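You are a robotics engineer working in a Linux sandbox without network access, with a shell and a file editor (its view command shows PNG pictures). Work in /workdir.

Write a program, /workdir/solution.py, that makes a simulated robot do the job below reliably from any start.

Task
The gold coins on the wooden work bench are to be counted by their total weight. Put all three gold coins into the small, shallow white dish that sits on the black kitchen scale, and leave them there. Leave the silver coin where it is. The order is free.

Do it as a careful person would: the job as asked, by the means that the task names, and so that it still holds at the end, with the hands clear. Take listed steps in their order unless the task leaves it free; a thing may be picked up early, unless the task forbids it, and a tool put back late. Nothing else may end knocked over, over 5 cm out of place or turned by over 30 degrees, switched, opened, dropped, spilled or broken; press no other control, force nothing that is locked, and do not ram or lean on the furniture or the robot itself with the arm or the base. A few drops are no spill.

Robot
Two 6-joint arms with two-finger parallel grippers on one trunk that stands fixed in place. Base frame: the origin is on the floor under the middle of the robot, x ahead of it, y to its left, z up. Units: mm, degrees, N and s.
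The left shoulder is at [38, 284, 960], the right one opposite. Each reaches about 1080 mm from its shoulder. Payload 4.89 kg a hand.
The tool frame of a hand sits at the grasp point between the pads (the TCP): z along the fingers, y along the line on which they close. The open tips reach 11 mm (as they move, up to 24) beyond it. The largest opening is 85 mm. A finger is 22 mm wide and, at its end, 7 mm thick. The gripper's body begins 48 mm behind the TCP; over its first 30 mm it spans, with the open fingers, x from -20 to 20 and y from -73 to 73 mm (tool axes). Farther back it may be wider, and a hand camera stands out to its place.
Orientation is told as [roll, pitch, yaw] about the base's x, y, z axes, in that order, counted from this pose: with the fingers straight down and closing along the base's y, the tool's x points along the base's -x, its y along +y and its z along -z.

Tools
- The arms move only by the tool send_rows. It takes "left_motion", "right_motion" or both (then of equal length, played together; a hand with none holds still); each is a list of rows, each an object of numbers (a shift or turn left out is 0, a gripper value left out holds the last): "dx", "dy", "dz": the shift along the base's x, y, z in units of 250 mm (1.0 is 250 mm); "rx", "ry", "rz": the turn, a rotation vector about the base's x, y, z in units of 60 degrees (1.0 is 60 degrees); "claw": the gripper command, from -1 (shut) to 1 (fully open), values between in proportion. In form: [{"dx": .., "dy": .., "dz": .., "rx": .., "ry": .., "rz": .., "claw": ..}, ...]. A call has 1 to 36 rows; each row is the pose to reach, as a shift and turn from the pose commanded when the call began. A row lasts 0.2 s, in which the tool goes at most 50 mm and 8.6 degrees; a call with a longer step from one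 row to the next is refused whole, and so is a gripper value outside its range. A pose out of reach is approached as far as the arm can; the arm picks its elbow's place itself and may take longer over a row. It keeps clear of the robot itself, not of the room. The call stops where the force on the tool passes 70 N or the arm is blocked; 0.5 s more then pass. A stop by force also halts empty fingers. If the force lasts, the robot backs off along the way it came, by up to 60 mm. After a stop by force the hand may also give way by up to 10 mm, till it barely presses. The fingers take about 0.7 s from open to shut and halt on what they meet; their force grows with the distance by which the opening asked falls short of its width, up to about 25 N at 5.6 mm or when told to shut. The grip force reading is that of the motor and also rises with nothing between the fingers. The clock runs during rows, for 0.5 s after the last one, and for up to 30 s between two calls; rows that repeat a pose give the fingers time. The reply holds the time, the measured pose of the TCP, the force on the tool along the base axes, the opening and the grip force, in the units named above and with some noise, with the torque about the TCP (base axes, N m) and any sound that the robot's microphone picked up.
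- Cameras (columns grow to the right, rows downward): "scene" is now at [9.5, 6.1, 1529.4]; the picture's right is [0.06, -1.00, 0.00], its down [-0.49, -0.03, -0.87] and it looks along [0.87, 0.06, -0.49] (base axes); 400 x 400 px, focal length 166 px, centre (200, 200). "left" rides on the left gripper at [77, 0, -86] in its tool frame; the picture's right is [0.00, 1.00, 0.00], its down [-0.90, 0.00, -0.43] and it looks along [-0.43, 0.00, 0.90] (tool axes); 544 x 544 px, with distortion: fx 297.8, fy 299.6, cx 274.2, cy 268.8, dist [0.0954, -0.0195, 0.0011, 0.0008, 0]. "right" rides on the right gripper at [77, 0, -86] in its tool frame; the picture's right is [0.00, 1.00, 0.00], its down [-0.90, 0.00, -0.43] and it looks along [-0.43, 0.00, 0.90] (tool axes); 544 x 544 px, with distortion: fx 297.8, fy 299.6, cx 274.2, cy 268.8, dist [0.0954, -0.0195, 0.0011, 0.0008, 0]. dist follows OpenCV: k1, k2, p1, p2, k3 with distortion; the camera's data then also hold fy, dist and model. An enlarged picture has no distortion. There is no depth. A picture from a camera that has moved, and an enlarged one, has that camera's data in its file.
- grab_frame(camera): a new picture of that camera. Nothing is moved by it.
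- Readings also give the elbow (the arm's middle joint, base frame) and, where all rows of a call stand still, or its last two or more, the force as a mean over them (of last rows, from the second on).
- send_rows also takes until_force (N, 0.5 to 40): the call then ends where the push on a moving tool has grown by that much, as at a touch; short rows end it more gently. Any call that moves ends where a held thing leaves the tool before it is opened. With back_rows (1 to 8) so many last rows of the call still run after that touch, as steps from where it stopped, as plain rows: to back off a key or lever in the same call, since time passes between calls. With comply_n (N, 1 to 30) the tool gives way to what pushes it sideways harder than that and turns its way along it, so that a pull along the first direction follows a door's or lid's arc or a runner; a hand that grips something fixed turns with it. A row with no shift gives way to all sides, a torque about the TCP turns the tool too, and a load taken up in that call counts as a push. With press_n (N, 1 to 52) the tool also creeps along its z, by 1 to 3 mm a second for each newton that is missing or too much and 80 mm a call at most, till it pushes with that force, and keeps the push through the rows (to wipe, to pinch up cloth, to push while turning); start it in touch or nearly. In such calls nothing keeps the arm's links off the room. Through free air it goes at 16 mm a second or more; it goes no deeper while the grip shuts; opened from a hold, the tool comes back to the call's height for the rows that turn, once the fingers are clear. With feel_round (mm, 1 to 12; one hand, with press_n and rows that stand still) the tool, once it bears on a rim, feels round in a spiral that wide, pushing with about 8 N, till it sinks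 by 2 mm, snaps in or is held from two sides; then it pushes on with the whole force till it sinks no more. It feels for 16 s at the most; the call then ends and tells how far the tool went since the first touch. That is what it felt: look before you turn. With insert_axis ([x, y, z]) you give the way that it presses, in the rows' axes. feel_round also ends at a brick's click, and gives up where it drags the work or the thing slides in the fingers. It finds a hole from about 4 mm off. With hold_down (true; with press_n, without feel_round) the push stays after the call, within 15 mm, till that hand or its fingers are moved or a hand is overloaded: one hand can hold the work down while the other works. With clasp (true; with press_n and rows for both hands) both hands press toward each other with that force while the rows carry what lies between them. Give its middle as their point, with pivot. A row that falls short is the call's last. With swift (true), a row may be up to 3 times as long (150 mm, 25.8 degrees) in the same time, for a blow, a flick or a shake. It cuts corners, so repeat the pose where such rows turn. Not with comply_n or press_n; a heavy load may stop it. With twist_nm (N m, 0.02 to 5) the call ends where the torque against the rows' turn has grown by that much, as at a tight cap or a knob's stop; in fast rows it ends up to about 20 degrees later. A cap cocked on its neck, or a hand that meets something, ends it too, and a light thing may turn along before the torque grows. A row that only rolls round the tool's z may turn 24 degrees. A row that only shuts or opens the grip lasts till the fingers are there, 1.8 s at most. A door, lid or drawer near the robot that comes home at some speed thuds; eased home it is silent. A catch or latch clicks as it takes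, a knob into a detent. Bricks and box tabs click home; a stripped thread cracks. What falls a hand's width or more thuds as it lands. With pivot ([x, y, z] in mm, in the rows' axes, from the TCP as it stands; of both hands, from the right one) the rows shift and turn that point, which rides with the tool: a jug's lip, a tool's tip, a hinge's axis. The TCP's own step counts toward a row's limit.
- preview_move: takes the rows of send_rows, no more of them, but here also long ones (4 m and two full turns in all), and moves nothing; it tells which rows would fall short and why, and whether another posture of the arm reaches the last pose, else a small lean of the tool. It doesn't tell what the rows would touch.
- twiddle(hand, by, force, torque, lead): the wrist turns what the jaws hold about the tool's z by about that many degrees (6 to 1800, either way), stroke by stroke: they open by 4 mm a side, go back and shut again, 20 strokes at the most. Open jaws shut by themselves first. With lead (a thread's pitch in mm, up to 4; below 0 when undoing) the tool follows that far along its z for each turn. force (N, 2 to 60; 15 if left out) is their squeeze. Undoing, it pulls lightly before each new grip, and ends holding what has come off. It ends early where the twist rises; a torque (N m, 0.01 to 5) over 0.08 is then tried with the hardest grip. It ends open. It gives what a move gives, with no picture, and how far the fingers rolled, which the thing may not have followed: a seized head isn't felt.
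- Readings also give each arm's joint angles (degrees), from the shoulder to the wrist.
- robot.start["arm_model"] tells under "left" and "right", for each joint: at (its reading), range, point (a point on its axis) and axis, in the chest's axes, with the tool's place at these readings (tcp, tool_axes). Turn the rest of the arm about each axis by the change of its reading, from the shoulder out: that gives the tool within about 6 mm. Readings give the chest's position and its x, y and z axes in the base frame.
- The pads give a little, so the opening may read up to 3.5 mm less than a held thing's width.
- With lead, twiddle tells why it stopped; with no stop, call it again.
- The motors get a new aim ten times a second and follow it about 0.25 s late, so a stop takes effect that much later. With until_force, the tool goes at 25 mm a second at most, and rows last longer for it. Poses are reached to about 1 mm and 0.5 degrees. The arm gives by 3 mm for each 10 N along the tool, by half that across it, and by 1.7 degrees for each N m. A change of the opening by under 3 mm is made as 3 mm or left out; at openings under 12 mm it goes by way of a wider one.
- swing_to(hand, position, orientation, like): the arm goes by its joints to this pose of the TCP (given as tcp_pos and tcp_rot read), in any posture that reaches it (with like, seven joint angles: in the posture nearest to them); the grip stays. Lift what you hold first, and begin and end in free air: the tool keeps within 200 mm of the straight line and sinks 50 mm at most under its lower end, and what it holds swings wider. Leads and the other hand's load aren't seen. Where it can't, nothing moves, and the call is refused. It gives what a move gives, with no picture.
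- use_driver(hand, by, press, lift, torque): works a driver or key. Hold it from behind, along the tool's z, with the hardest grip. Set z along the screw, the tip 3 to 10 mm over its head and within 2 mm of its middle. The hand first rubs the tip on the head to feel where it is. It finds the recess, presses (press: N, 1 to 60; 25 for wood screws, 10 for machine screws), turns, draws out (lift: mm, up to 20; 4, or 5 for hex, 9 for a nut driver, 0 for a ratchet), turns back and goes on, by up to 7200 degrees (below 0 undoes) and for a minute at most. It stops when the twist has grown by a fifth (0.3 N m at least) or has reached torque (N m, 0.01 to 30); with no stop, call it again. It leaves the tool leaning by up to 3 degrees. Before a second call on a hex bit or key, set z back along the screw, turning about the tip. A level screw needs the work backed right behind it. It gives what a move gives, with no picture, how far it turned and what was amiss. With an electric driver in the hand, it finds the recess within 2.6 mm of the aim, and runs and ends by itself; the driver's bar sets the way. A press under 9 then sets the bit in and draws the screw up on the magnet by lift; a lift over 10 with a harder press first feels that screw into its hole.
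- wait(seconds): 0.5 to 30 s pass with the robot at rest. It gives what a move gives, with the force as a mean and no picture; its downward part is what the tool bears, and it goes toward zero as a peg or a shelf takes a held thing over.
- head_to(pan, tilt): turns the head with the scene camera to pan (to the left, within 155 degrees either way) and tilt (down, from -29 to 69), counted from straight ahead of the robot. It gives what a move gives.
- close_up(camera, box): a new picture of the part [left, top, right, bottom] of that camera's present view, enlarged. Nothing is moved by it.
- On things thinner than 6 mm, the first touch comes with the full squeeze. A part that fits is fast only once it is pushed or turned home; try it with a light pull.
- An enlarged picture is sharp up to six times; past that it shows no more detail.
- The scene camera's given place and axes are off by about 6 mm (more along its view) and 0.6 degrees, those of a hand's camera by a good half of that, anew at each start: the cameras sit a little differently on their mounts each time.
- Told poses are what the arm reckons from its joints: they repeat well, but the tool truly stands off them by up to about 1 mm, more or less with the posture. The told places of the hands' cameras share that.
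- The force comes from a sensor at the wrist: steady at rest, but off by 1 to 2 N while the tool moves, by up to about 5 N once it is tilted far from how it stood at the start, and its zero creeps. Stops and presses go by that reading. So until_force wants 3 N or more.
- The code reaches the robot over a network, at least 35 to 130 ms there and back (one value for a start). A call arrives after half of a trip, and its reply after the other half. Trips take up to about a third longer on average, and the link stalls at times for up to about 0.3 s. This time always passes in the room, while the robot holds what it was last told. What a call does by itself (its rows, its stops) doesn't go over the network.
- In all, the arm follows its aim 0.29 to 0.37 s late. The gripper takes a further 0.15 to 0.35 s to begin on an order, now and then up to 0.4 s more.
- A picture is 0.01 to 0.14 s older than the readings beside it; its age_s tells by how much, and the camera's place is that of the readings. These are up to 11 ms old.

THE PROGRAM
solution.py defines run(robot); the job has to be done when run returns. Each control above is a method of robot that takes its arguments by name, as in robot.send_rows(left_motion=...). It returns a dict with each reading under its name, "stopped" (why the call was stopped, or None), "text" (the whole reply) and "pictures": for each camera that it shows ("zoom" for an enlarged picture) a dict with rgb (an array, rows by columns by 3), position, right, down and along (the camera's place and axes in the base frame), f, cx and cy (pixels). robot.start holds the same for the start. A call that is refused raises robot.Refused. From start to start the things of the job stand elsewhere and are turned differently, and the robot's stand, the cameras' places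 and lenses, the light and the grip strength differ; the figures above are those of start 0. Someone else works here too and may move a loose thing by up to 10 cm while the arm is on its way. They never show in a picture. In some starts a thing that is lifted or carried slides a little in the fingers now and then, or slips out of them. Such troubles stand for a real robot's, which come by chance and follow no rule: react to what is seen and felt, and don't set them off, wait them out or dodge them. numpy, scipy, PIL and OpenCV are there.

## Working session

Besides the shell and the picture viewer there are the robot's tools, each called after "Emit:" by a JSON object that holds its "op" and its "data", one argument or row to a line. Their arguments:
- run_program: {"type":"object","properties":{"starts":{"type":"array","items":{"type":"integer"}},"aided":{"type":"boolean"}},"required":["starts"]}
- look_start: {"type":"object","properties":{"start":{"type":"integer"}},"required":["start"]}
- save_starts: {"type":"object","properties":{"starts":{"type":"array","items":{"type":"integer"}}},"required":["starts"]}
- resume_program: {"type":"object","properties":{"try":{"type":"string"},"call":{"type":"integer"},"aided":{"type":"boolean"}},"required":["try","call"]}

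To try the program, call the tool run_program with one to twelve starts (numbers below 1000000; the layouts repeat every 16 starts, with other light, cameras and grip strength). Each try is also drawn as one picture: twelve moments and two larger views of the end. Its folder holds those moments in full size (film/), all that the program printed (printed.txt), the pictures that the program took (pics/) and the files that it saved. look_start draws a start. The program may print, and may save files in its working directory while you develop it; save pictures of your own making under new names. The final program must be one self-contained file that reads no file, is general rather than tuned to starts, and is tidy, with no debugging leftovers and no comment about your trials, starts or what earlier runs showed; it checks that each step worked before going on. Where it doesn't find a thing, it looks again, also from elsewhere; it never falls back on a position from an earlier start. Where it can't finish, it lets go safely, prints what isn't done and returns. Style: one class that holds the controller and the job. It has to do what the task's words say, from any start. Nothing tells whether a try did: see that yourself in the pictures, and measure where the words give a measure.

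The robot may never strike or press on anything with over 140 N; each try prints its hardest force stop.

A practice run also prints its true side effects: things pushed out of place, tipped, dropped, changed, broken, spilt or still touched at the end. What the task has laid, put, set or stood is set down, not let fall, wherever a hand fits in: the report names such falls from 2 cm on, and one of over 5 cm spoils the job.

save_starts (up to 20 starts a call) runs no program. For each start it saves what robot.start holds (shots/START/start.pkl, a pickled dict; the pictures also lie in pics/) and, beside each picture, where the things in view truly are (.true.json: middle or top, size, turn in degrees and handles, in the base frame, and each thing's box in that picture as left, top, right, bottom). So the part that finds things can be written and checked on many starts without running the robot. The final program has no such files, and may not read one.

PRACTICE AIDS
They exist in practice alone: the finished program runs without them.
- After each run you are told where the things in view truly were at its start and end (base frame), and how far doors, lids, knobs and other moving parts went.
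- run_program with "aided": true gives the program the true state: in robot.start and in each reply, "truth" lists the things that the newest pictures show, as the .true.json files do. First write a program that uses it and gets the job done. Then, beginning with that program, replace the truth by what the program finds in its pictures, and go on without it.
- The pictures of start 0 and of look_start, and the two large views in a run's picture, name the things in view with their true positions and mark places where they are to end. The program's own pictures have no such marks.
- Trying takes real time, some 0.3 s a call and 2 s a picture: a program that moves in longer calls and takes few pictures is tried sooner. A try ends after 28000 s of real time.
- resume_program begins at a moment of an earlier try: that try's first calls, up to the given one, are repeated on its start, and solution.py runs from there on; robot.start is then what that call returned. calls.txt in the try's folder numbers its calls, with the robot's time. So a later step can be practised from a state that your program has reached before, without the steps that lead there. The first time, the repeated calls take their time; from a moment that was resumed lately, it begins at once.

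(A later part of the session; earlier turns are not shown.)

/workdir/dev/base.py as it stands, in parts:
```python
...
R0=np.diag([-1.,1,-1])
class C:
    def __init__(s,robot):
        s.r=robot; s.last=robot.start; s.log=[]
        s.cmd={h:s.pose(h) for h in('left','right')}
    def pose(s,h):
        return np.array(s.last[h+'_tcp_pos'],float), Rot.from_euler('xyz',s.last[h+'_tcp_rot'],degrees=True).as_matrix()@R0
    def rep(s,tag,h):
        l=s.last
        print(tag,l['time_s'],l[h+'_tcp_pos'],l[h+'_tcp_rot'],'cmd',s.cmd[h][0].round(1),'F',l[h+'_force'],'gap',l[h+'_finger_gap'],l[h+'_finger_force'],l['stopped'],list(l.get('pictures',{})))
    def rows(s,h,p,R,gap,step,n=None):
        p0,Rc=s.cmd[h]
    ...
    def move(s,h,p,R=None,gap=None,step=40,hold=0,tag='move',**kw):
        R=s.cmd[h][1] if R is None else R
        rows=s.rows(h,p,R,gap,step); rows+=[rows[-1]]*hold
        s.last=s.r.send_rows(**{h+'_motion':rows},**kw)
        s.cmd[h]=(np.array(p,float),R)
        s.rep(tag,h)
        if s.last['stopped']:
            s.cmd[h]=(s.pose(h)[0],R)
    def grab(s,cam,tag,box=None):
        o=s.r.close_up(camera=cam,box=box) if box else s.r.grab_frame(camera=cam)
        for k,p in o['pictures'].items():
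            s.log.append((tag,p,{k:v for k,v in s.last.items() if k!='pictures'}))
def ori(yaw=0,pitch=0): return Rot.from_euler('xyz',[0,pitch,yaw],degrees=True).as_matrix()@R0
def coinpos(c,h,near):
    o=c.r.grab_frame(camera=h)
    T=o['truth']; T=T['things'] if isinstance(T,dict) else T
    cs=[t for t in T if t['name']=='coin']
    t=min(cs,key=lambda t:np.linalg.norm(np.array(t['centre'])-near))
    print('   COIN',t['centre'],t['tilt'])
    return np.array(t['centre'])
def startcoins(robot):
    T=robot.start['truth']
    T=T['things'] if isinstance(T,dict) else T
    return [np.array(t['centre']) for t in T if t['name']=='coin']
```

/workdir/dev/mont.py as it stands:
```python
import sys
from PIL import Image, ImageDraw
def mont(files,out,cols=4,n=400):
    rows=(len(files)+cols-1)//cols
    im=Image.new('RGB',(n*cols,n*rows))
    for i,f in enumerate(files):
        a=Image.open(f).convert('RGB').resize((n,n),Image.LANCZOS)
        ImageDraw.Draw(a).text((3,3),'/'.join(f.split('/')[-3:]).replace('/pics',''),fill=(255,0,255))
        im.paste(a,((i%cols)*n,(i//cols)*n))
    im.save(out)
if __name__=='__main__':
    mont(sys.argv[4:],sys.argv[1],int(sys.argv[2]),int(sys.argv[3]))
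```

View /tmp/a.png

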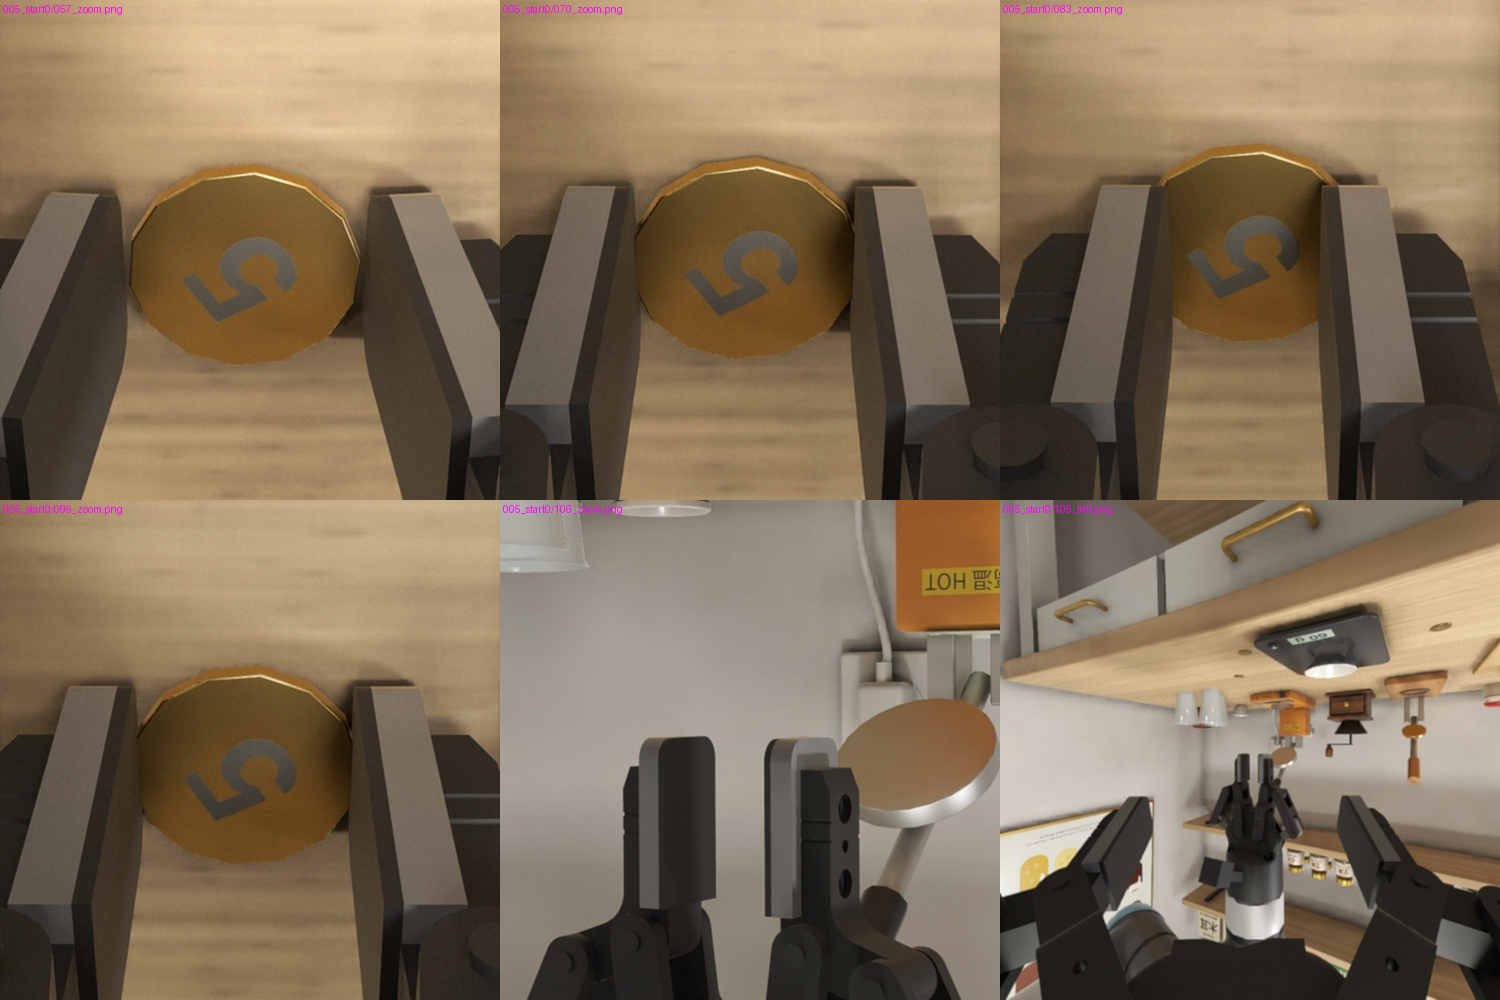

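```bash
cd /workdir; cat dev/base.py > solution.py; cat >> solution.py <<'EOF'
def run(robot):
    c=C(robot)
    h='right'
    p=startcoins(robot)[0]
    print('=== table friction')
    c.move(h,[690,-250,860],ori(),gap=0)
    c.move(h,[690,-250,828])
    c.move(h,[690,-250,821],step=2,hold=2,tag='press')
    for k in range(1,4): c.move(h,[690+8*k,-250,821],step=2,tag='drag')
    for k in range(1,3): c.move(h,[714,-250+8*k,821],step=2,tag='drag')
    c.move(h,[714,-234,860])
    print('=== coin drag')
    c.move(h,[p[0],p[1],860]); c.move(h,[p[0],p[1],830])
    c.move(h,[p[0],p[1],823.5],step=2,hold=2,tag='press')
    for k in range(1,4):
        c.move(h,[p[0],p[1]-10*k,823.5],step=2,tag='drag'); 
    c.move(h,[p[0],p[1]-30,860],gap=31); p=coinpos(c,h,p)
    def trial(h,p,name,R,pre,g,lstep,off=0,g0=31,**kw):
        print('===',name)
        c.move(h,[p[0],p[1],860],R,gap=g0,hold=1)
        p=coinpos(c,h,p)
        b=np.array([p[0]+off,p[1],800])-R@np.array([0,0,23.5])
        c.move(h,b+[0,0,5])
        c.move(h,b+[0,0,-8],step=1,until_force=3,tag='touch')
        q=c.cmd[h][0]
        if pre: c.move(h,q+[0,0,-pre],hold=1,tag='pre')
        c.move(h,q+[0,0,-pre],gap=g,tag='close',**kw)
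        c.move(h,q+[0,0,12],step=lstep,tag='lift')
        p=coinpos(c,h,p)
        c.move(h,q+[0,0,3],step=3,tag='down')
        c.move(h,q+[0,0,3],gap=31,hold=1,tag='open')
        return p
    p=trial(h,p,'fast lift',ori(),6,23,40)
    p=trial(h,p,'yaw 11',ori(11),6,23,3)
    p=trial(h,p,'yaw 90',ori(90),6,23,3)
    p=trial(h,p,'off 7',ori(),6,23,3,off=7)
    p=trial(h,p,'roll 2',Rot.from_euler('x',2,degrees=True).as_matrix()@ori(),6,23,3)
    p=trial(h,p,'press',ori(),0,0,3,press_n=10)
    c.move(h,[600,-300,1000])
    p=startcoins(robot)[1]; h='left'
    p=trial(h,p,'left',ori(),0,22,3)
    p=trial(h,p,'left',ori(),3,24,3)
EOF
```

```text
(no output)
```

Emit:
{"op": "run_program", "data": {
  "starts": [0],
  "aided": true
}}

```text
start 0: the program ran to its end; ended at 130 s after 96 calls; force stops 1, the hardest at 70 N; side effects: none; picture: runs/006_start0/film.png
truly, at the start (base frame, mm): coin middle [750.0, -134.0, 801.0], turned -146.0 degrees; cake dish top [808.0, 0.0, 822.0], turned -90.0 degrees; coin middle [813.0, 149.0, 801.0], turned 116.0 degrees; coin middle [885.0, -233.0, 801.0], turned 12.0 degrees; coin middle [728.0, 270.0, 801.0], turned -90.0 degrees; kitchen scale tare button middle [702.0, -55.0, 819.0], slid to -0.0 (shut 0.0, open 2.0)
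truly, at the end (base frame, mm): coin middle [748.0, -164.0, 801.0], turned -148.0 degrees; cake dish top [808.0, 0.0, 822.0], turned -90.0 degrees; coin middle [813.0, 147.0, 801.0], turned 116.0 degrees; coin middle [885.0, -233.0, 801.0], turned 12.0 degrees; sauce dish middle [808.0, 0.0, 830.0], turned -90.0 degrees; kitchen scale middle [788.0, 0.0, 809.0], turned -90.0 degrees; stiff noodle dough bar middle [950.0, 310.0, 821.0], turned -86.0 degrees; kitchen scale tare button middle [702.0, -55.0, 819.0], slid to -0.0 (shut 0.0, open 2.0); tea spoon drawer middle [846.0, -50.0, 667.0], slid to 0.0 (shut 0.0, open 328.0); pastry board middle [1020.0, 305.0, 806.0], turned -90.0 degrees; pastry tool drawer middle [846.0, 378.0, 667.0], slid to 0.0 (shut 0.0, open 328.0); cake press lever middle [1176.0, 120.0, 977.0], turned to -0.0 degrees (shut 0.0, open 44.0); mung bean cake press middle [1205.0, 120.0, 850.0], turned -90.0 degrees; takeaway cup middle [980.0, -390.0, 848.0], turned -90.0 degrees; noodle press crank middle [1120.0, 463.0, 915.0], turned to 0.0 degrees (shut 0.0, open 360.0)
truly, parts that move: kitchen scale tare button slides from 0 (shut) to 2 (open) mm: -0 at the start, -0 to -0 on the way, -0 at the end; tea spoon drawer slides from 0 (shut) to 328 (open) mm: 0 at the start, 0 to 0 on the way, 0 at the end; clip drawer slides from 0 (shut) to 328 (open) mm: 0 at the start, 0 to 0 on the way, 0 at the end; cup sealer power switch turns from -10 (shut) to 10 (open) degrees: -10 at the start, -10 to -10 on the way, -10 at the end; pastry tool drawer slides from 0 (shut) to 328 (open) mm: 0 at the start, 0 to 0 on the way, 0 at the end; cake press lever turns from 0 (shut) to 44 (open) degrees: -0 at the start, -0 to -0 on the way, -0 at the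 end; noodle press crank turns from 0 (shut) to 360 (open) degrees: 0 at the start, 0 to 0 on the way, 0 at the end
2, -164.5, 826.8] [-0.1, -0.4, -0.3] cmd [ 748.3 -164.6  826.5] F [0.2, -0.4, 0.9] gap 0.0 18.5 None []
open 103.1 [748.2, -164.5, 826.8] [-0.1, -0.4, -0.3] cmd [ 748.3 -164.6  826.5] F [0.3, -0.5, 0.7] gap 30.8 0.0 None []
move 105.3 [599.6, -300.0, 1000.0] [0.0, -0.6, -0.3] cmd [ 600. -300. 1000.] F [-0.4, 0.1, 0.0] gap 30.8 0.1 None []
=== left
move 108.5 [812.9, 148.4, 859.5] [0.1, 0.2, 0.0] cmd [813. 149. 860.] F [-0.4, 0.7, 0.3] gap 31.3 0.1 None []
   COIN [813.0, 149.0, 801.0] 0
move 109.6 [813.1, 148.7, 828.4] [0.1, 0.2, 0.0] cmd [813.  149.  828.5] F [-0.1, 0.6, -0.1] gap 31.3 0.1 None []
touch 111.6 [812.9, 148.4, 824.1] [0.1, 0.2, 0.0] cmd [813.  149.  815.5] F [-0.4, -0.1, 0.3] gap 31.3 0.1 stopped in row 7 (left hand): the force on the tool changed by as much as was asked; the commanded pose now lies on the row's line, as far along as the tool got []
close 113.8 [813.6, 148.7, 826.2] [0.0, 0.0, 0.0] cmd [812.9 148.4 824.1] F [-0.5, 1.1, 4.9] gap 21.9 0.1 None []
lift 115.4 [813.5, 148.7, 836.1] [0.1, 0.0, 0.0] cmd [812.9 148.4 836.1] F [-0.3, 0.0, -0.6] gap 21.6 0.1 None []
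   COIN [813.0, 147.0, 801.0] 0
down 116.9 [813.1, 149.0, 827.2] [0.1, 0.0, 0.0] cmd [812.9 148.4 827.1] F [-0.1, 0.2, 0.0] gap 21.6 0.1 None []
open 118.5 [813.1, 149.0, 827.2] [0.1, 0.0, 0.0] cmd [812.9 148.4 827.1] F [0.0, 0.2, -0.1] gap 30.8 0.0 None []
=== left
move 119.7 [813.3, 147.7, 860.3] [0.1, 0.0, 0.0] cmd [813. 147. 860.] F [-0.8, 1.1, 0.4] gap 30.8 0.1 None []
   COIN [813.0, 147.0, 801.0] 0
move 120.8 [812.5, 147.3, 828.6] [0.1, 0.1, 0.0] cmd [813.  147.  828.5] F [-0.3, 0.4, -0.7] gap 30.8 0.0 None []
touch 122.8 [813.4, 147.8, 824.0] [0.0, 0.0, 0.0] cmd [813.  147.  815.5] F [-0.5, 0.4, 0.5] gap 30.8 0.1 stopped in row 7 (left hand): the force on the tool changed by as much as was asked; the commanded pose now lies on the row's line, as far along as the tool got []
pre 124.0 [813.4, 147.7, 823.9] [0.0, -0.1, 0.0] cmd [813.4 147.8 821. ] F [-2.6, 0.9, 5.9] gap 30.8 0.0 None []
close 125.4 [813.7, 147.3, 824.8] [0.0, -0.2, 0.0] cmd [813.4 147.8 821. ] F [-1.7, 0.9, 7.5] gap 23.5 5.9 None []
lift 127.2 [812.7, 147.4, 836.1] [0.0, -0.1, 0.0] cmd [813.4 147.8 836. ] F [-0.3, 0.4, -1.1] gap 24.8 0.0 None []
   COIN [813.0, 147.0, 801.0] 0
down 128.7 [813.3, 147.7, 826.8] [0.0, 0.0, 0.0] cmd [813.4 147.8 827. ] F [-0.6, 0.5, 0.3] gap 24.8 0.2 None []
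open 130.1 [813.2, 147.7, 826.9] [0.0, -0.1, 0.0] cmd [813.4 147.8 827. ] F [-0.6, 0.5, 0.3] gap 30.8 0.1 None []
```

```bash
cd /workdir; d=$(ls -d runs/* | tail -1); grep -vE '^(move|down|open)' $d/printed.txt | cut -c1-150
```

```text
=== table friction
press 5.6 [689.9, -250.2, 823.9] [0.0, -0.1, 0.0] cmd [ 690. -250.  821.] F [-1.3, -0.2, 7.5] gap 0.0 20.3 None []
drag 7.2 [697.2, -250.0, 824.0] [0.0, 0.0, 0.0] cmd [ 698. -250.  821.] F [-5.1, 0.2, 8.7] gap 0.0 19.9 None []
drag 8.8 [705.1, -249.9, 823.9] [0.0, 0.0, 0.0] cmd [ 706. -250.  821.] F [-4.8, 0.3, 8.0] gap 0.0 20.7 None []
drag 10.3 [713.0, -249.7, 823.8] [0.0, 0.0, 0.0] cmd [ 714. -250.  821.] F [-5.8, -0.5, 9.3] gap 0.0 19.9 None []
drag 11.9 [714.4, -243.5, 823.6] [-0.2, -0.2, 0.0] cmd [ 714. -242.  821.] F [0.1, -4.5, 7.9] gap 0.0 20.2 None []
drag 13.5 [715.1, -235.2, 823.9] [-0.2, -0.2, 0.0] cmd [ 714. -234.  821.] F [-0.7, -3.9, 6.9] gap 0.0 20.2 None []
=== coin drag
press 18.9 [750.1, -133.8, 825.6] [0.0, -0.2, 0.0] cmd [ 750.  -134.   823.5] F [-0.6, -0.2, 4.1] gap 0.0 15.5 None []
drag 20.7 [750.1, -143.4, 825.6] [0.1, -0.2, 0.0] cmd [ 750.  -144.   823.5] F [0.0, 1.7, 4.6] gap 0.0 15.2 None []
drag 22.5 [750.2, -152.7, 825.5] [0.2, -0.2, 0.0] cmd [ 750.  -154.   823.5] F [-0.4, 1.2, 4.3] gap 0.0 15.2 None []
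drag 24.3 [750.0, -163.4, 825.6] [0.1, -0.2, 0.0] cmd [ 750.  -164.   823.5] F [-1.1, 1.2, 5.1] gap 0.0 15.2 None []
   COIN [750.0, -163.0, 801.0] 0
=== fast lift
   COIN [750.0, -163.0, 801.0] 0
touch 30.5 [750.2, -162.9, 823.5] [0.1, -0.2, 0.0] cmd [ 750.  -163.   815.5] F [0.4, 0.5, 1.0] gap 30.8 0.0 stopped in row 7 (right hand): the force 
pre 31.7 [750.2, -162.8, 823.4] [0.0, -0.1, 0.0] cmd [ 750.2 -162.9  817.5] F [-2.7, -0.3, 12.3] gap 31.3 0.6 None []
close 32.9 [750.5, -162.5, 825.4] [0.0, -0.1, 0.0] cmd [ 750.2 -162.9  817.5] F [0.0, -0.1, 0.6] gap 25.7 0.1 stopped in row 1 (right hand): the force
lift 33.6 [750.2, -163.3, 828.8] [0.0, -0.2, 0.0] cmd [ 750.2 -162.9  835.5] F [0.1, 0.1, -0.1] gap 22.7 0.0 stopped in row 1 (right hand): the held t
   COIN [750.0, -162.0, 801.0] 0
=== yaw 11
   COIN [750.0, -162.0, 801.0] 0
touch 40.9 [750.3, -162.2, 823.4] [0.0, -0.2, 10.8] cmd [ 750.  -162.   815.5] F [0.3, -0.1, 0.9] gap 30.8 0.0 stopped in row 7 (right hand): the forc
pre 42.1 [750.4, -162.1, 823.3] [0.0, -0.2, 10.8] cmd [ 750.3 -162.2  817.4] F [-2.7, -0.8, 12.9] gap 31.3 0.0 None []
close 44.7 [751.6, -161.6, 825.6] [0.2, -0.7, 10.8] cmd [ 750.3 -162.2  817.4] F [1.7, -0.2, 15.7] gap 17.3 2.3 None []
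lift 46.2 [750.3, -161.7, 830.1] [0.0, -0.2, 10.8] cmd [ 750.3 -162.2  835.4] F [0.2, -0.2, -0.4] gap 23.2 0.1 stopped in row 5 (right hand): the held
   COIN [750.0, -162.0, 801.0] 0
=== yaw 90
   COIN [750.0, -162.0, 801.0] 0
touch 55.5 [750.1, -161.9, 823.3] [-0.1, -0.2, 89.7] cmd [ 750.  -162.   815.5] F [-0.1, 0.2, 0.9] gap 31.3 0.4 stopped in row 9 (right hand): the for
pre 56.7 [750.4, -161.9, 823.2] [-0.1, -0.1, 89.7] cmd [ 750.1 -161.9  817.3] F [-2.4, -0.4, 12.2] gap 31.6 1.2 None []
close 59.5 [750.2, -161.4, 824.0] [-0.3, -0.1, 89.7] cmd [ 750.1 -161.9  817.3] F [-0.8, -0.3, 14.9] gap 25.9 6.1 None []
lift 60.9 [750.0, -161.6, 829.9] [0.0, -0.2, 89.7] cmd [ 750.1 -161.9  835.3] F [0.1, -0.3, 0.4] gap 22.7 0.0 stopped in row 5 (right hand): the held 
   COIN [748.0, -162.0, 801.0] 0
=== off 7
   COIN [748.0, -162.0, 801.0] 0
touch 70.7 [755.2, -162.0, 823.4] [-0.1, -0.3, 0.0] cmd [ 755.  -162.   815.5] F [0.3, 0.0, 1.0] gap 30.8 0.0 stopped in row 9 (right hand): the force
pre 71.9 [755.2, -161.8, 823.3] [-0.1, -0.3, 0.0] cmd [ 755.2 -162.   817.4] F [-2.3, 0.0, 12.1] gap 31.3 0.9 None []
close 74.0 [755.5, -161.4, 823.9] [0.0, -0.2, -0.2] cmd [ 755.2 -162.   817.4] F [-2.2, 0.5, 12.9] gap 24.3 6.3 None []
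lift 76.6 [754.7, -162.2, 835.3] [-0.1, -0.2, -0.2] cmd [ 755.2 -162.   835.4] F [0.0, 0.1, 0.1] gap 24.0 0.1 None []
   COIN [748.0, -162.0, 801.0] 0
=== roll 2
   COIN [748.0, -162.0, 801.0] 0
touch 84.0 [747.7, -162.7, 823.9] [1.9, 0.0, -0.2] cmd [ 748.  -162.8  815.5] F [0.4, 0.0, 1.1] gap 31.3 0.3 stopped in row 8 (right hand): the force 
pre 85.2 [747.7, -163.0, 823.6] [1.5, -0.1, -0.2] cmd [ 747.7 -162.7  817.9] F [-2.7, -0.9, 12.0] gap 31.6 1.2 None []
close 87.8 [748.8, -163.7, 826.1] [1.6, -0.4, -0.3] cmd [ 747.7 -162.7  817.9] F [-0.5, -0.6, 3.6] gap 16.7 0.6 stopped in row 1 (right hand): the hel
lift 89.4 [748.1, -162.3, 834.2] [1.8, -0.4, -0.3] cmd [ 747.7 -162.7  835.9] F [0.5, -0.3, 0.0] gap 23.5 0.0 None []
   COIN [748.0, -164.0, 801.0] 0
=== press
   COIN [748.0, -165.0, 801.0] 0
touch 96.7 [748.3, -164.6, 823.5] [0.0, -0.4, -0.3] cmd [ 748.  -165.   815.5] F [0.0, -0.1, 0.7] gap 31.6 0.0 stopped in row 7 (right hand): the forc
close 98.7 [748.9, -164.3, 825.6] [0.0, -0.6, -0.2] cmd [ 748.3 -164.6  823.5] F [0.8, 1.9, 9.9] gap 0.0 14.9 None []
lift 100.0 [748.2, -164.7, 831.8] [-0.1, -0.4, -0.3] cmd [ 748.3 -164.6  835.5] F [-0.1, 0.6, 0.1] gap 0.0 18.8 stopped in row 4 (right hand): the hel
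   COIN [748.0, -164.0, 801.0] 0
=== left
   COIN [813.0, 149.0, 801.0] 0
touch 111.6 [812.9, 148.4, 824.1] [0.1, 0.2, 0.0] cmd [813.  149.  815.5] F [-0.4, -0.1, 0.3] gap 31.3 0.1 stopped in row 7 (left hand): the force on 
close 113.8 [813.6, 148.7, 826.2] [0.0, 0.0, 0.0] cmd [812.9 148.4 824.1] F [-0.5, 1.1, 4.9] gap 21.9 0.1 None []
lift 115.4 [813.5, 148.7, 836.1] [0.1, 0.0, 0.0] cmd [812.9 148.4 836.1] F [-0.3, 0.0, -0.6] gap 21.6 0.1 None []
   COIN [813.0, 147.0, 801.0] 0
=== left
   COIN [813.0, 147.0, 801.0] 0
touch 122.8 [813.4, 147.8, 824.0] [0.0, 0.0, 0.0] cmd [813.  147.  815.5] F [-0.5, 0.4, 0.5] gap 30.8 0.1 stopped in row 7 (left hand): the force on t
pre 124.0 [813.4, 147.7, 823.9] [0.0, -0.1, 0.0] cmd [813.4 147.8 821. ] F [-2.6, 0.9, 5.9] gap 30.8 0.0 None []
close 125.4 [813.7, 147.3, 824.8] [0.0, -0.2, 0.0] cmd [813.4 147.8 821. ] F [-1.7, 0.9, 7.5] gap 23.5 5.9 None []
lift 127.2 [812.7, 147.4, 836.1] [0.0, -0.1, 0.0] cmd [813.4 147.8 836. ] F [-0.3, 0.4, -1.1] gap 24.8 0.0 None []
   COIN [813.0, 147.0, 801.0] 0
```

```bash
cd /workdir; cat >> dev/base.py <<'EOF'
def lean(psi,th):
    p,t=np.radians([psi,th])
    z=np.array([np.sin(t)*np.cos(p),np.sin(t)*np.sin(p),-np.cos(t)])
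    x=np.array([np.cos(t)*np.cos(p),np.cos(t)*np.sin(p),np.sin(t)])
    return np.column_stack([x,np.cross(z,x),z])
EOF
cat dev/base.py > solution.py; cat >> solution.py <<'EOF'
def run(robot):
    c=C(robot)
    h='right'
    p=startcoins(robot)[0]
    def trial(h,p,psi,th,d,pre,g,g0=31,pic=False):
        print('===',psi,th,'d',d,'pre',pre,'gap',g)
        R=lean(psi,th); hd=np.array([np.cos(np.radians(psi)),np.sin(np.radians(psi)),0])
        cor=R@np.array([-11,0,23.4])
        c.move(h,np.array([p[0],p[1],830])-cor,R,gap=g0,hold=1)
        p=coinpos(c,h,p)
        b=np.array([p[0],p[1],800])-d*hd-cor
        c.move(h,b+[0,0,4])
        c.move(h,b+[0,0,-8],step=1,until_force=3,tag='touch')
        q=c.cmd[h][0]; print('   corner z',(q+cor)[2].round(2),c.last[h+'_joint angles'])
        if pre: c.move(h,q+[0,0,-pre],hold=1,tag='pre')
        c.move(h,q+[0,0,-pre],gap=g,tag='close')
        if pic: c.grab(h,'z',[210,250,330,370])
        c.move(h,q+[0,0,12],step=3,tag='lift')
        c.last=robot.wait(seconds=2); c.rep('wait',h)
        p=coinpos(c,h,p)
        if pic: c.grab(h,'z',[210,250,330,370])
        c.move(h,q+[0,0,2],step=3,tag='down')
        c.move(h,q+[0,0,2],gap=31,hold=1,tag='open')
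        return p
    c.move(h,[700,-200,950],lean(90,0))
    c.move(h,[700,-200,950],lean(90,45))
    p=trial(h,p,90,45,-2,0,23,pic=True)
    p=trial(h,p,90,45,-4,0,23)
    p=trial(h,p,90,55,-3,0,23,pic=True)
    p=trial(h,p,90,55,-5,0,23)
    p=trial(h,p,90,55,-1,0,23)
    p=trial(h,p,90,63,-4,0,23,pic=True)
    p=trial(h,p,90,63,-4,0,0)
EOF
```

```text
(no output)
```

Emit:
{"op": "run_program", "data": {
  "starts": [0],
  "aided": true
}}

```text
start 0: the program ran to its end; ended at 99 s after 78 calls; force stops 0; side effects: none; picture: runs/007_start0/film.png
truly, at the start (base frame, mm): coin middle [750.0, -134.0, 801.0], turned -146.0 degrees; cake dish top [808.0, 0.0, 822.0], turned -90.0 degrees; coin middle [813.0, 149.0, 801.0], turned 116.0 degrees; coin middle [885.0, -233.0, 801.0], turned 12.0 degrees; coin middle [728.0, 270.0, 801.0], turned -90.0 degrees; kitchen scale tare button middle [702.0, -55.0, 819.0], slid to -0.0 (shut 0.0, open 2.0)
truly, at the end (base frame, mm): coin middle [746.0, -172.0, 801.0], turned -149.0 degrees; cake dish top [808.0, 0.0, 822.0], turned -90.0 degrees; coin middle [813.0, 149.0, 801.0], turned 116.0 degrees; coin middle [885.0, -233.0, 801.0], turned 12.0 degrees; kitchen scale tare button middle [702.0, -55.0, 819.0], slid to -0.0 (shut 0.0, open 2.0); kitchen scale middle [788.0, 0.0, 809.0], turned -90.0 degrees; sauce dish middle [808.0, 0.0, 830.0], turned -90.0 degrees; tea spoon drawer middle [846.0, -50.0, 667.0], slid to 0.0 (shut 0.0, open 328.0); takeaway cup middle [980.0, -390.0, 848.0], turned -90.0 degrees; clip drawer middle [846.0, -478.0, 667.0], slid to 0.0 (shut 0.0, open 328.0); takeaway cup middle [980.0, -490.0, 848.0], turned -90.0 degrees; coin middle [728.0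, 270.0, 801.0], turned -90.0 degrees; takeaway cup middle [1070.0, -440.0, 848.0], turned -90.0 degrees
truly, parts that move: kitchen scale tare button slides from 0 (shut) to 2 (open) mm: -0 at the start, -0 to -0 on the way, -0 at the end; tea spoon drawer slides from 0 (shut) to 328 (open) mm: 0 at the start, 0 to 0 on the way, 0 at the end; cup sealer power switch turns from -10 (shut) to 10 (open) degrees: -10 at the start, -10 to -10 on the way, -10 at the end; clip drawer slides from 0 (shut) to 328 (open) mm: 0 at the start, 0 to 0 on the way, 0 at the end

   COIN [745.0, -135.0, 801.0] 0
move 76.4 [745.6, -147.3, 824.5] [0.4, 63.1, -90.0] cmd [ 745.  -146.9  824.4] F [1.5, -0.8, -0.3] gap 30.8 0.1 None []
touch 78.5 [745.6, -147.5, 820.6] [0.2, 63.1, -90.1] cmd [ 745.  -146.9  812.4] F [1.1, -1.3, 0.3] gap 30.8 0.1 stopped in row 7 (right hand): the force on the tool changed by as much as was asked; the commanded pose now lies on the row's line, as far along as the tool got []
   corner z 800.18 [-6.5, 48.0, 0.0, 90.5, 126.7, 27.6, 76.6]
close 79.7 [745.6, -147.4, 821.0] [0.2, 63.0, -90.2] cmd [ 745.6 -147.5  820.6] F [0.9, -1.1, -0.5] gap 15.1 0.3 None []
lift 80.2 [745.8, -147.5, 820.6] [0.2, 63.2, -90.2] cmd [ 745.6 -147.5  832.6] F [1.8, -1.0, 0.7] gap 23.2 0.0 stopped in row 1 (right hand): the held thing left the tool; the commanded pose is now the measured one []
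wait 82.9 [745.8, -147.5, 820.7] [0.1, 63.0, -90.2] cmd [ 745.8 -147.5  820.6] F [1.0, -0.8, -0.2] gap 23.2 0.0 None []
   COIN [747.0, -172.0, 801.0] 0
down 84.1 [745.5, -147.5, 822.7] [0.1, 63.0, -90.2] cmd [ 745.6 -147.5  822.6] F [1.0, -1.1, -0.7] gap 23.2 0.1 None []
open 85.5 [745.6, -147.5, 822.7] [0.1, 63.0, -90.2] cmd [ 745.6 -147.5  822.6] F [0.9, -0.9, -0.4] gap 31.3 0.0 None []
=== 90 63 d -4 pre 0 gap 0
move 86.9 [746.5, -187.9, 850.7] [0.2, 63.0, -90.2] cmd [ 747.  -187.9  850.4] F [0.9, -0.4, -0.7] gap 31.3 0.1 None []
   COIN [747.0, -172.0, 801.0] 0
move 88.0 [746.4, -183.8, 824.6] [0.1, 63.1, -90.2] cmd [ 747.  -183.9  824.4] F [1.1, -0.9, -0.1] gap 31.3 0.1 None []
touch 89.9 [746.6, -184.0, 820.5] [0.1, 63.1, -90.3] cmd [ 747.  -183.9  812.4] F [1.5, -0.6, 0.4] gap 31.3 0.1 stopped in row 7 (right hand): the force on the tool changed by as much as was asked; the commanded pose now lies on the row's line, as far along as the tool got []
   corner z 800.08 [-9.6, 47.2, 0.0, 90.2, 119.9, 28.4, 70.2]
close 91.2 [746.6, -184.1, 820.7] [0.0, 63.1, -90.3] cmd [ 746.6 -184.   820.5] F [1.2, -1.0, 0.7] gap 24.8 24.2 None []
lift 92.8 [746.5, -183.7, 832.3] [0.1, 63.0, -90.3] cmd [ 746.6 -184.   832.5] F [0.8, -1.0, -0.8] gap 24.8 24.3 None []
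wait 95.5 [746.5, -183.7, 832.2] [0.1, 63.1, -90.3] cmd [ 746.6 -184.   832.5] F [1.2, -0.8, -0.6] gap 24.8 25.0 None []
   COIN [746.0, -172.0, 813.0] 0
down 97.2 [746.5, -183.8, 822.2] [0.1, 63.1, -90.2] cmd [ 746.6 -184.   822.5] F [1.5, -0.1, 0.4] gap 24.8 24.9 None []
open 98.8 [746.5, -183.9, 822.1] [0.1, 63.1, -90.2] cmd [ 746.6 -184.   822.5] F [1.7, -0.3, -0.1] gap 31.6 0.0 None []
```

```bash
cd /workdir; d=$(ls -d runs/* | tail -1); grep -vE '^(move|down|open)' $d/printed.txt | cut -c1-150;  python3 dev/mont.py /tmp/a.png 3 400 $d/pics/*zoom.png
```

```text
=== 90 45 d -2 pre 0 gap 23
   COIN [750.0, -134.0, 801.0] 0
touch 10.6 [750.3, -140.4, 824.4] [0.0, 44.8, -90.2] cmd [ 750.  -140.8  816.3] F [1.0, -0.1, 0.9] gap 31.3 0.1 stopped in row 6 (right hand): the for
   corner z 800.08 [-2.1, 44.3, 0.0, 88.3, 130.7, 45.2, 87.4]
close 12.4 [750.4, -140.8, 826.9] [0.2, 45.0, -90.1] cmd [ 750.3 -140.4  824.4] F [2.8, 0.1, 4.5] gap 15.1 0.0 stopped in row 1 (right hand): the held
lift 14.2 [750.0, -140.2, 836.0] [0.1, 44.8, -90.2] cmd [ 750.3 -140.4  836.4] F [1.1, -0.2, 0.3] gap 22.7 0.1 None []
wait 17.0 [750.0, -140.2, 836.0] [0.1, 44.9, -90.2] cmd [ 750.3 -140.4  836.4] F [1.2, 0.2, 0.0] gap 22.7 0.1 None []
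   COIN [745.0, -135.0, 801.0] 0
=== 90 45 d -4 pre 0 gap 23
   COIN [745.0, -135.0, 801.0] 0
touch 24.6 [744.9, -139.7, 824.4] [0.1, 44.9, -90.2] cmd [ 745.  -139.8  816.3] F [0.4, 0.0, 0.5] gap 30.5 0.1 stopped in row 6 (right hand): the forc
   corner z 800.08 [-2.1, 43.7, 0.0, 89.4, 131.4, 45.1, 87.4]
close 26.0 [744.9, -139.8, 824.7] [0.1, 44.9, -90.2] cmd [ 744.9 -139.7  824.4] F [0.1, -0.1, 1.6] gap 24.0 2.7 None []
lift 27.6 [744.8, -140.1, 836.2] [0.1, 44.9, -90.2] cmd [ 744.9 -139.7  836.4] F [1.3, -0.4, -0.4] gap 24.0 2.9 None []
wait 30.2 [744.8, -140.0, 836.2] [0.1, 44.9, -90.2] cmd [ 744.9 -139.7  836.4] F [1.3, 0.1, -0.3] gap 24.0 3.1 None []
   COIN [745.0, -135.0, 812.0] 0
=== 90 55 d -3 pre 0 gap 23
   COIN [745.0, -135.0, 801.0] 0
touch 38.1 [745.2, -145.2, 822.5] [0.5, 55.0, -89.9] cmd [ 745.  -144.9  814.4] F [1.8, -0.2, 0.6] gap 30.8 0.8 stopped in row 7 (right hand): the for
   corner z 800.07 [-4.8, 45.8, 0.0, 90.6, 130.3, 35.2, 82.1]
close 39.7 [745.0, -145.2, 822.8] [0.5, 55.0, -89.9] cmd [ 745.2 -145.2  822.5] F [1.5, -0.3, 0.1] gap 24.3 24.3 None []
lift 41.4 [744.9, -145.1, 834.3] [0.5, 55.0, -89.9] cmd [ 745.2 -145.2  834.5] F [1.3, -0.6, -0.7] gap 24.3 24.9 None []
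wait 44.0 [744.8, -145.1, 834.3] [0.5, 55.0, -89.9] cmd [ 745.2 -145.2  834.5] F [1.2, -0.7, -0.3] gap 24.3 24.4 None []
   COIN [745.0, -135.0, 812.0] 0
=== 90 55 d -5 pre 0 gap 23
   COIN [745.0, -135.0, 801.0] 0
touch 52.1 [744.8, -142.5, 822.6] [0.4, 55.1, -90.0] cmd [ 745.  -142.9  814.4] F [1.1, -0.7, 0.7] gap 31.3 0.5 stopped in row 8 (right hand): the for
   corner z 800.17 [-4.6, 45.9, 0.0, 90.5, 130.5, 35.2, 82.4]
close 53.5 [744.8, -142.6, 822.8] [0.4, 55.1, -89.9] cmd [ 744.8 -142.5  822.6] F [1.1, -0.5, 1.2] gap 24.0 0.7 None []
lift 55.0 [744.8, -142.6, 834.5] [0.4, 55.0, -89.9] cmd [ 744.8 -142.5  834.6] F [1.3, -0.3, -0.2] gap 24.0 0.8 None []
wait 57.6 [744.8, -142.6, 834.5] [0.4, 55.0, -89.9] cmd [ 744.8 -142.5  834.6] F [1.2, -0.3, -0.2] gap 24.0 0.8 None []
   COIN [745.0, -135.0, 813.0] 0
=== 90 55 d -1 pre 0 gap 23
   COIN [745.0, -135.0, 801.0] 0
touch 65.2 [745.1, -146.8, 822.5] [0.3, 55.1, -90.0] cmd [ 745.  -146.9  814.4] F [1.3, -0.3, 0.4] gap 30.8 0.3 stopped in row 7 (right hand): the for
   corner z 800.07 [-5.0, 45.8, 0.0, 90.6, 129.9, 35.2, 81.8]
close 66.8 [745.0, -146.9, 822.7] [0.3, 55.1, -90.0] cmd [ 745.1 -146.8  822.5] F [1.1, -0.4, -0.2] gap 24.8 18.4 None []
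lift 68.4 [745.1, -146.8, 834.2] [0.3, 55.1, -90.0] cmd [ 745.1 -146.8  834.5] F [0.9, -0.3, -1.0] gap 24.8 18.2 None []
wait 71.0 [745.1, -146.8, 834.2] [0.3, 55.1, -90.0] cmd [ 745.1 -146.8  834.5] F [1.0, 0.0, -0.8] gap 24.8 17.9 None []
   COIN [745.0, -135.0, 813.0] 0
=== 90 63 d -4 pre 0 gap 23
   COIN [745.0, -135.0, 801.0] 0
touch 78.5 [745.6, -147.5, 820.6] [0.2, 63.1, -90.1] cmd [ 745.  -146.9  812.4] F [1.1, -1.3, 0.3] gap 30.8 0.1 stopped in row 7 (right hand): the for
   corner z 800.18 [-6.5, 48.0, 0.0, 90.5, 126.7, 27.6, 76.6]
close 79.7 [745.6, -147.4, 821.0] [0.2, 63.0, -90.2] cmd [ 745.6 -147.5  820.6] F [0.9, -1.1, -0.5] gap 15.1 0.3 None []
lift 80.2 [745.8, -147.5, 820.6] [0.2, 63.2, -90.2] cmd [ 745.6 -147.5  832.6] F [1.8, -1.0, 0.7] gap 23.2 0.0 stopped in row 1 (right hand): the held
wait 82.9 [745.8, -147.5, 820.7] [0.1, 63.0, -90.2] cmd [ 745.8 -147.5  820.6] F [1.0, -0.8, -0.2] gap 23.2 0.0 None []
   COIN [747.0, -172.0, 801.0] 0
=== 90 63 d -4 pre 0 gap 0
   COIN [747.0, -172.0, 801.0] 0
touch 89.9 [746.6, -184.0, 820.5] [0.1, 63.1, -90.3] cmd [ 747.  -183.9  812.4] F [1.5, -0.6, 0.4] gap 31.3 0.1 stopped in row 7 (right hand): the for
   corner z 800.08 [-9.6, 47.2, 0.0, 90.2, 119.9, 28.4, 70.2]
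close 91.2 [746.6, -184.1, 820.7] [0.0, 63.1, -90.3] cmd [ 746.6 -184.   820.5] F [1.2, -1.0, 0.7] gap 24.8 24.2 None []
lift 92.8 [746.5, -183.7, 832.3] [0.1, 63.0, -90.3] cmd [ 746.6 -184.   832.5] F [0.8, -1.0, -0.8] gap 24.8 24.3 None []
wait 95.5 [746.5, -183.7, 832.2] [0.1, 63.1, -90.3] cmd [ 746.6 -184.   832.5] F [1.2, -0.8, -0.6] gap 24.8 25.0 None []
   COIN [746.0, -172.0, 813.0] 0
```

View /tmp/a.png

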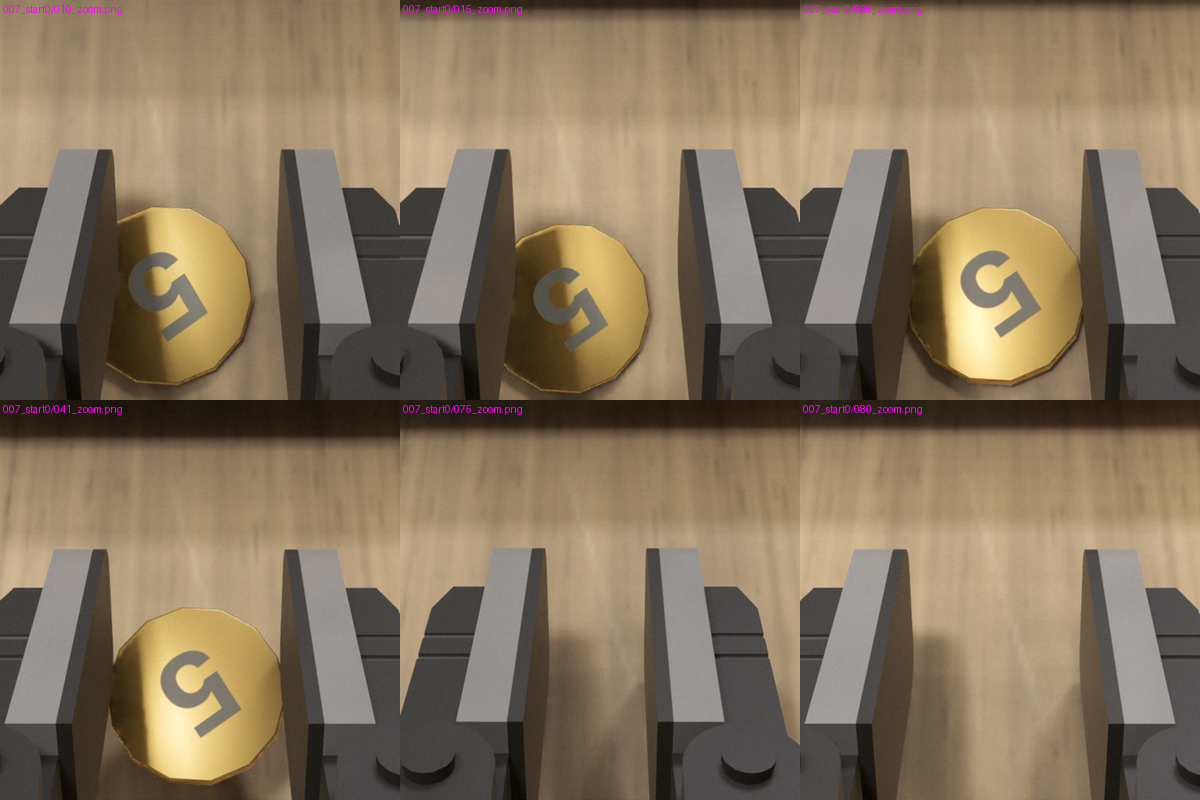

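```bash
cd /workdir; python3 - <<'EOF'
s=open('dev/base.py').read()
s=s.replace("        l=s.last\n        print(tag","        l=s.last\n        if QUIET: return\n        print(tag").replace("class C:","QUIET=True\nclass C:")
s=s.replace("    print('   COIN',t['centre'],t['tilt'])\n","    c.tilt=t['tilt']\n")
s+='''
OUT=[]
def trial(c,h,p,home,psi,th,d,pre,g,g0=31,lat=0,ramp=0):
    R=lean(psi,th); hd=np.array([np.cos(np.radians(psi)),np.sin(np.radians(psi)),0])
    cor=R@np.array([-11,0,23.4])
    b=np.array([p[0],p[1],800])-d*hd-cor+lat*R[:,1]
    c.move(h,b+[0,0,14],R,gap=g0,hold=1)
    c.move(h,b+[0,0,3])
    c.move(h,b+[0,0,-8],step=1,until_force=3,tag='touch')
    q=c.cmd[h][0]
    if pre: c.move(h,q+[0,0,-pre],hold=1,tag='pre')
    dd=(p-(c.pose(h)[0]+cor))@hd; roll=np.degrees(np.arcsin(c.pose(h)[1][2,1]))
    c.move(h,q+[0,0,-pre],gap=g,tag='close',hold=2)
    g1=c.last[h+'_finger_gap'],c.last[h+'_finger_force']; rise=c.pose(h)[0][2]-q[2]
    c.move(h,q+[0,0,12],step=4,tag='lift',hold=8)
    g2=c.last[h+'_finger_gap'],c.last[h+'_finger_force']
    p1=coinpos(c,h,p); ok=p1[2]>806
    OUT.append(f"th {th} d {d} ({dd:.1f}) pre {pre} g {g} lat {lat} roll {roll:.1f} {'OK  ' if ok else 'FAIL'} {g1} {g2} rise {rise:.1f} moved {(p1-p)@hd:.0f},{(p1-p)@R[:,1]:.0f},{p1[2]-p[2]:.0f} tilt {c.tilt}")
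    open('out.txt','w').write('\\n'.join(OUT)+'\\n')
    if ok:
        sh=np.array([home[0]-p1[0],home[1]-p1[1],0])
        c.move(h,q+sh+[0,0,1.5],step=10,tag='down',hold=1)
        c.move(h,q+sh+[0,0,1.5],gap=g0,hold=1,tag='open')
        c.move(h,q+sh+[0,0,14])
        p1=coinpos(c,h,p1+sh)
    else:
        c.move(h,q+[0,0,25],gap=g0)
    return p1
'''
open('dev/base.py','w').write(s)
EOF
cat dev/base.py > solution.py; cat >> solution.py <<'EOF'
def run(robot):
    c=C(robot)
    h='right'
    p=startcoins(robot)[0]; home=np.array([745,-170,801.])
    c.move(h,[700,-200,950],lean(90,0))
    c.move(h,[700,-200,950],lean(90,45))
    for th in [55,60,50,65,45]:
        for d in [-3,1,-1,-5,-7]:
            for g in [0,23]:
                p=trial(c,h,p,home,90,th,d,0,g)
EOF
```

```text
(no output)
```

Emit:
{"op": "run_program", "data": {
  "starts": [0],
  "aided": true
}}

```text
start 0: the program ran to its end; ended at 600 s after 436 calls; force stops 0; side effects: none; picture: runs/008_start0/film.png
truly, at the start (base frame, mm): coin middle [750.0, -134.0, 801.0], turned -146.0 degrees; cake dish top [808.0, 0.0, 822.0], turned -90.0 degrees; coin middle [813.0, 149.0, 801.0], turned 116.0 degrees; coin middle [885.0, -233.0, 801.0], turned 12.0 degrees; coin middle [728.0, 270.0, 801.0], turned -90.0 degrees; kitchen scale tare button middle [702.0, -55.0, 819.0], slid to -0.0 (shut 0.0, open 2.0)
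truly, at the end (base frame, mm): coin middle [744.0, -189.0, 801.0], turned -147.0 degrees; cake dish top [808.0, 0.0, 822.0], turned -90.0 degrees; coin middle [813.0, 149.0, 801.0], turned 116.0 degrees; coin middle [885.0, -233.0, 801.0], turned 12.0 degrees; kitchen scale tare button middle [702.0, -55.0, 819.0], slid to -0.0 (shut 0.0, open 2.0); kitchen scale middle [788.0, 0.0, 809.0], turned -90.0 degrees; sauce dish middle [808.0, 0.0, 830.0], turned -90.0 degrees; tea spoon drawer middle [846.0, -50.0, 667.0], slid to 0.0 (shut 0.0, open 328.0); takeaway cup middle [980.0, -390.0, 848.0], turned -90.0 degrees; clip drawer middle [846.0, -478.0, 667.0], slid to 0.0 (shut 0.0, open 328.0); coin middle [728.0, 270.0, 801.0], turned -90.0 degrees; takeaway cup middle [1070.0, -440.0, 848.0], turned -90.0 degrees
truly, parts that move: kitchen scale tare button slides from 0 (shut) to 2 (open) mm: -0 at the start, -0 to -0 on the way, -0 at the end; tea spoon drawer slides from 0 (shut) to 328 (open) mm: 0 at the start, 0 to 0 on the way, 0 at the end; cup sealer power switch turns from -10 (shut) to 10 (open) degrees: -10 at the start, -10 to -10 on the way, -10 at the end; clip drawer slides from 0 (shut) to 328 (open) mm: 0 at the start, 0 to 0 on the way, 0 at the end
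```

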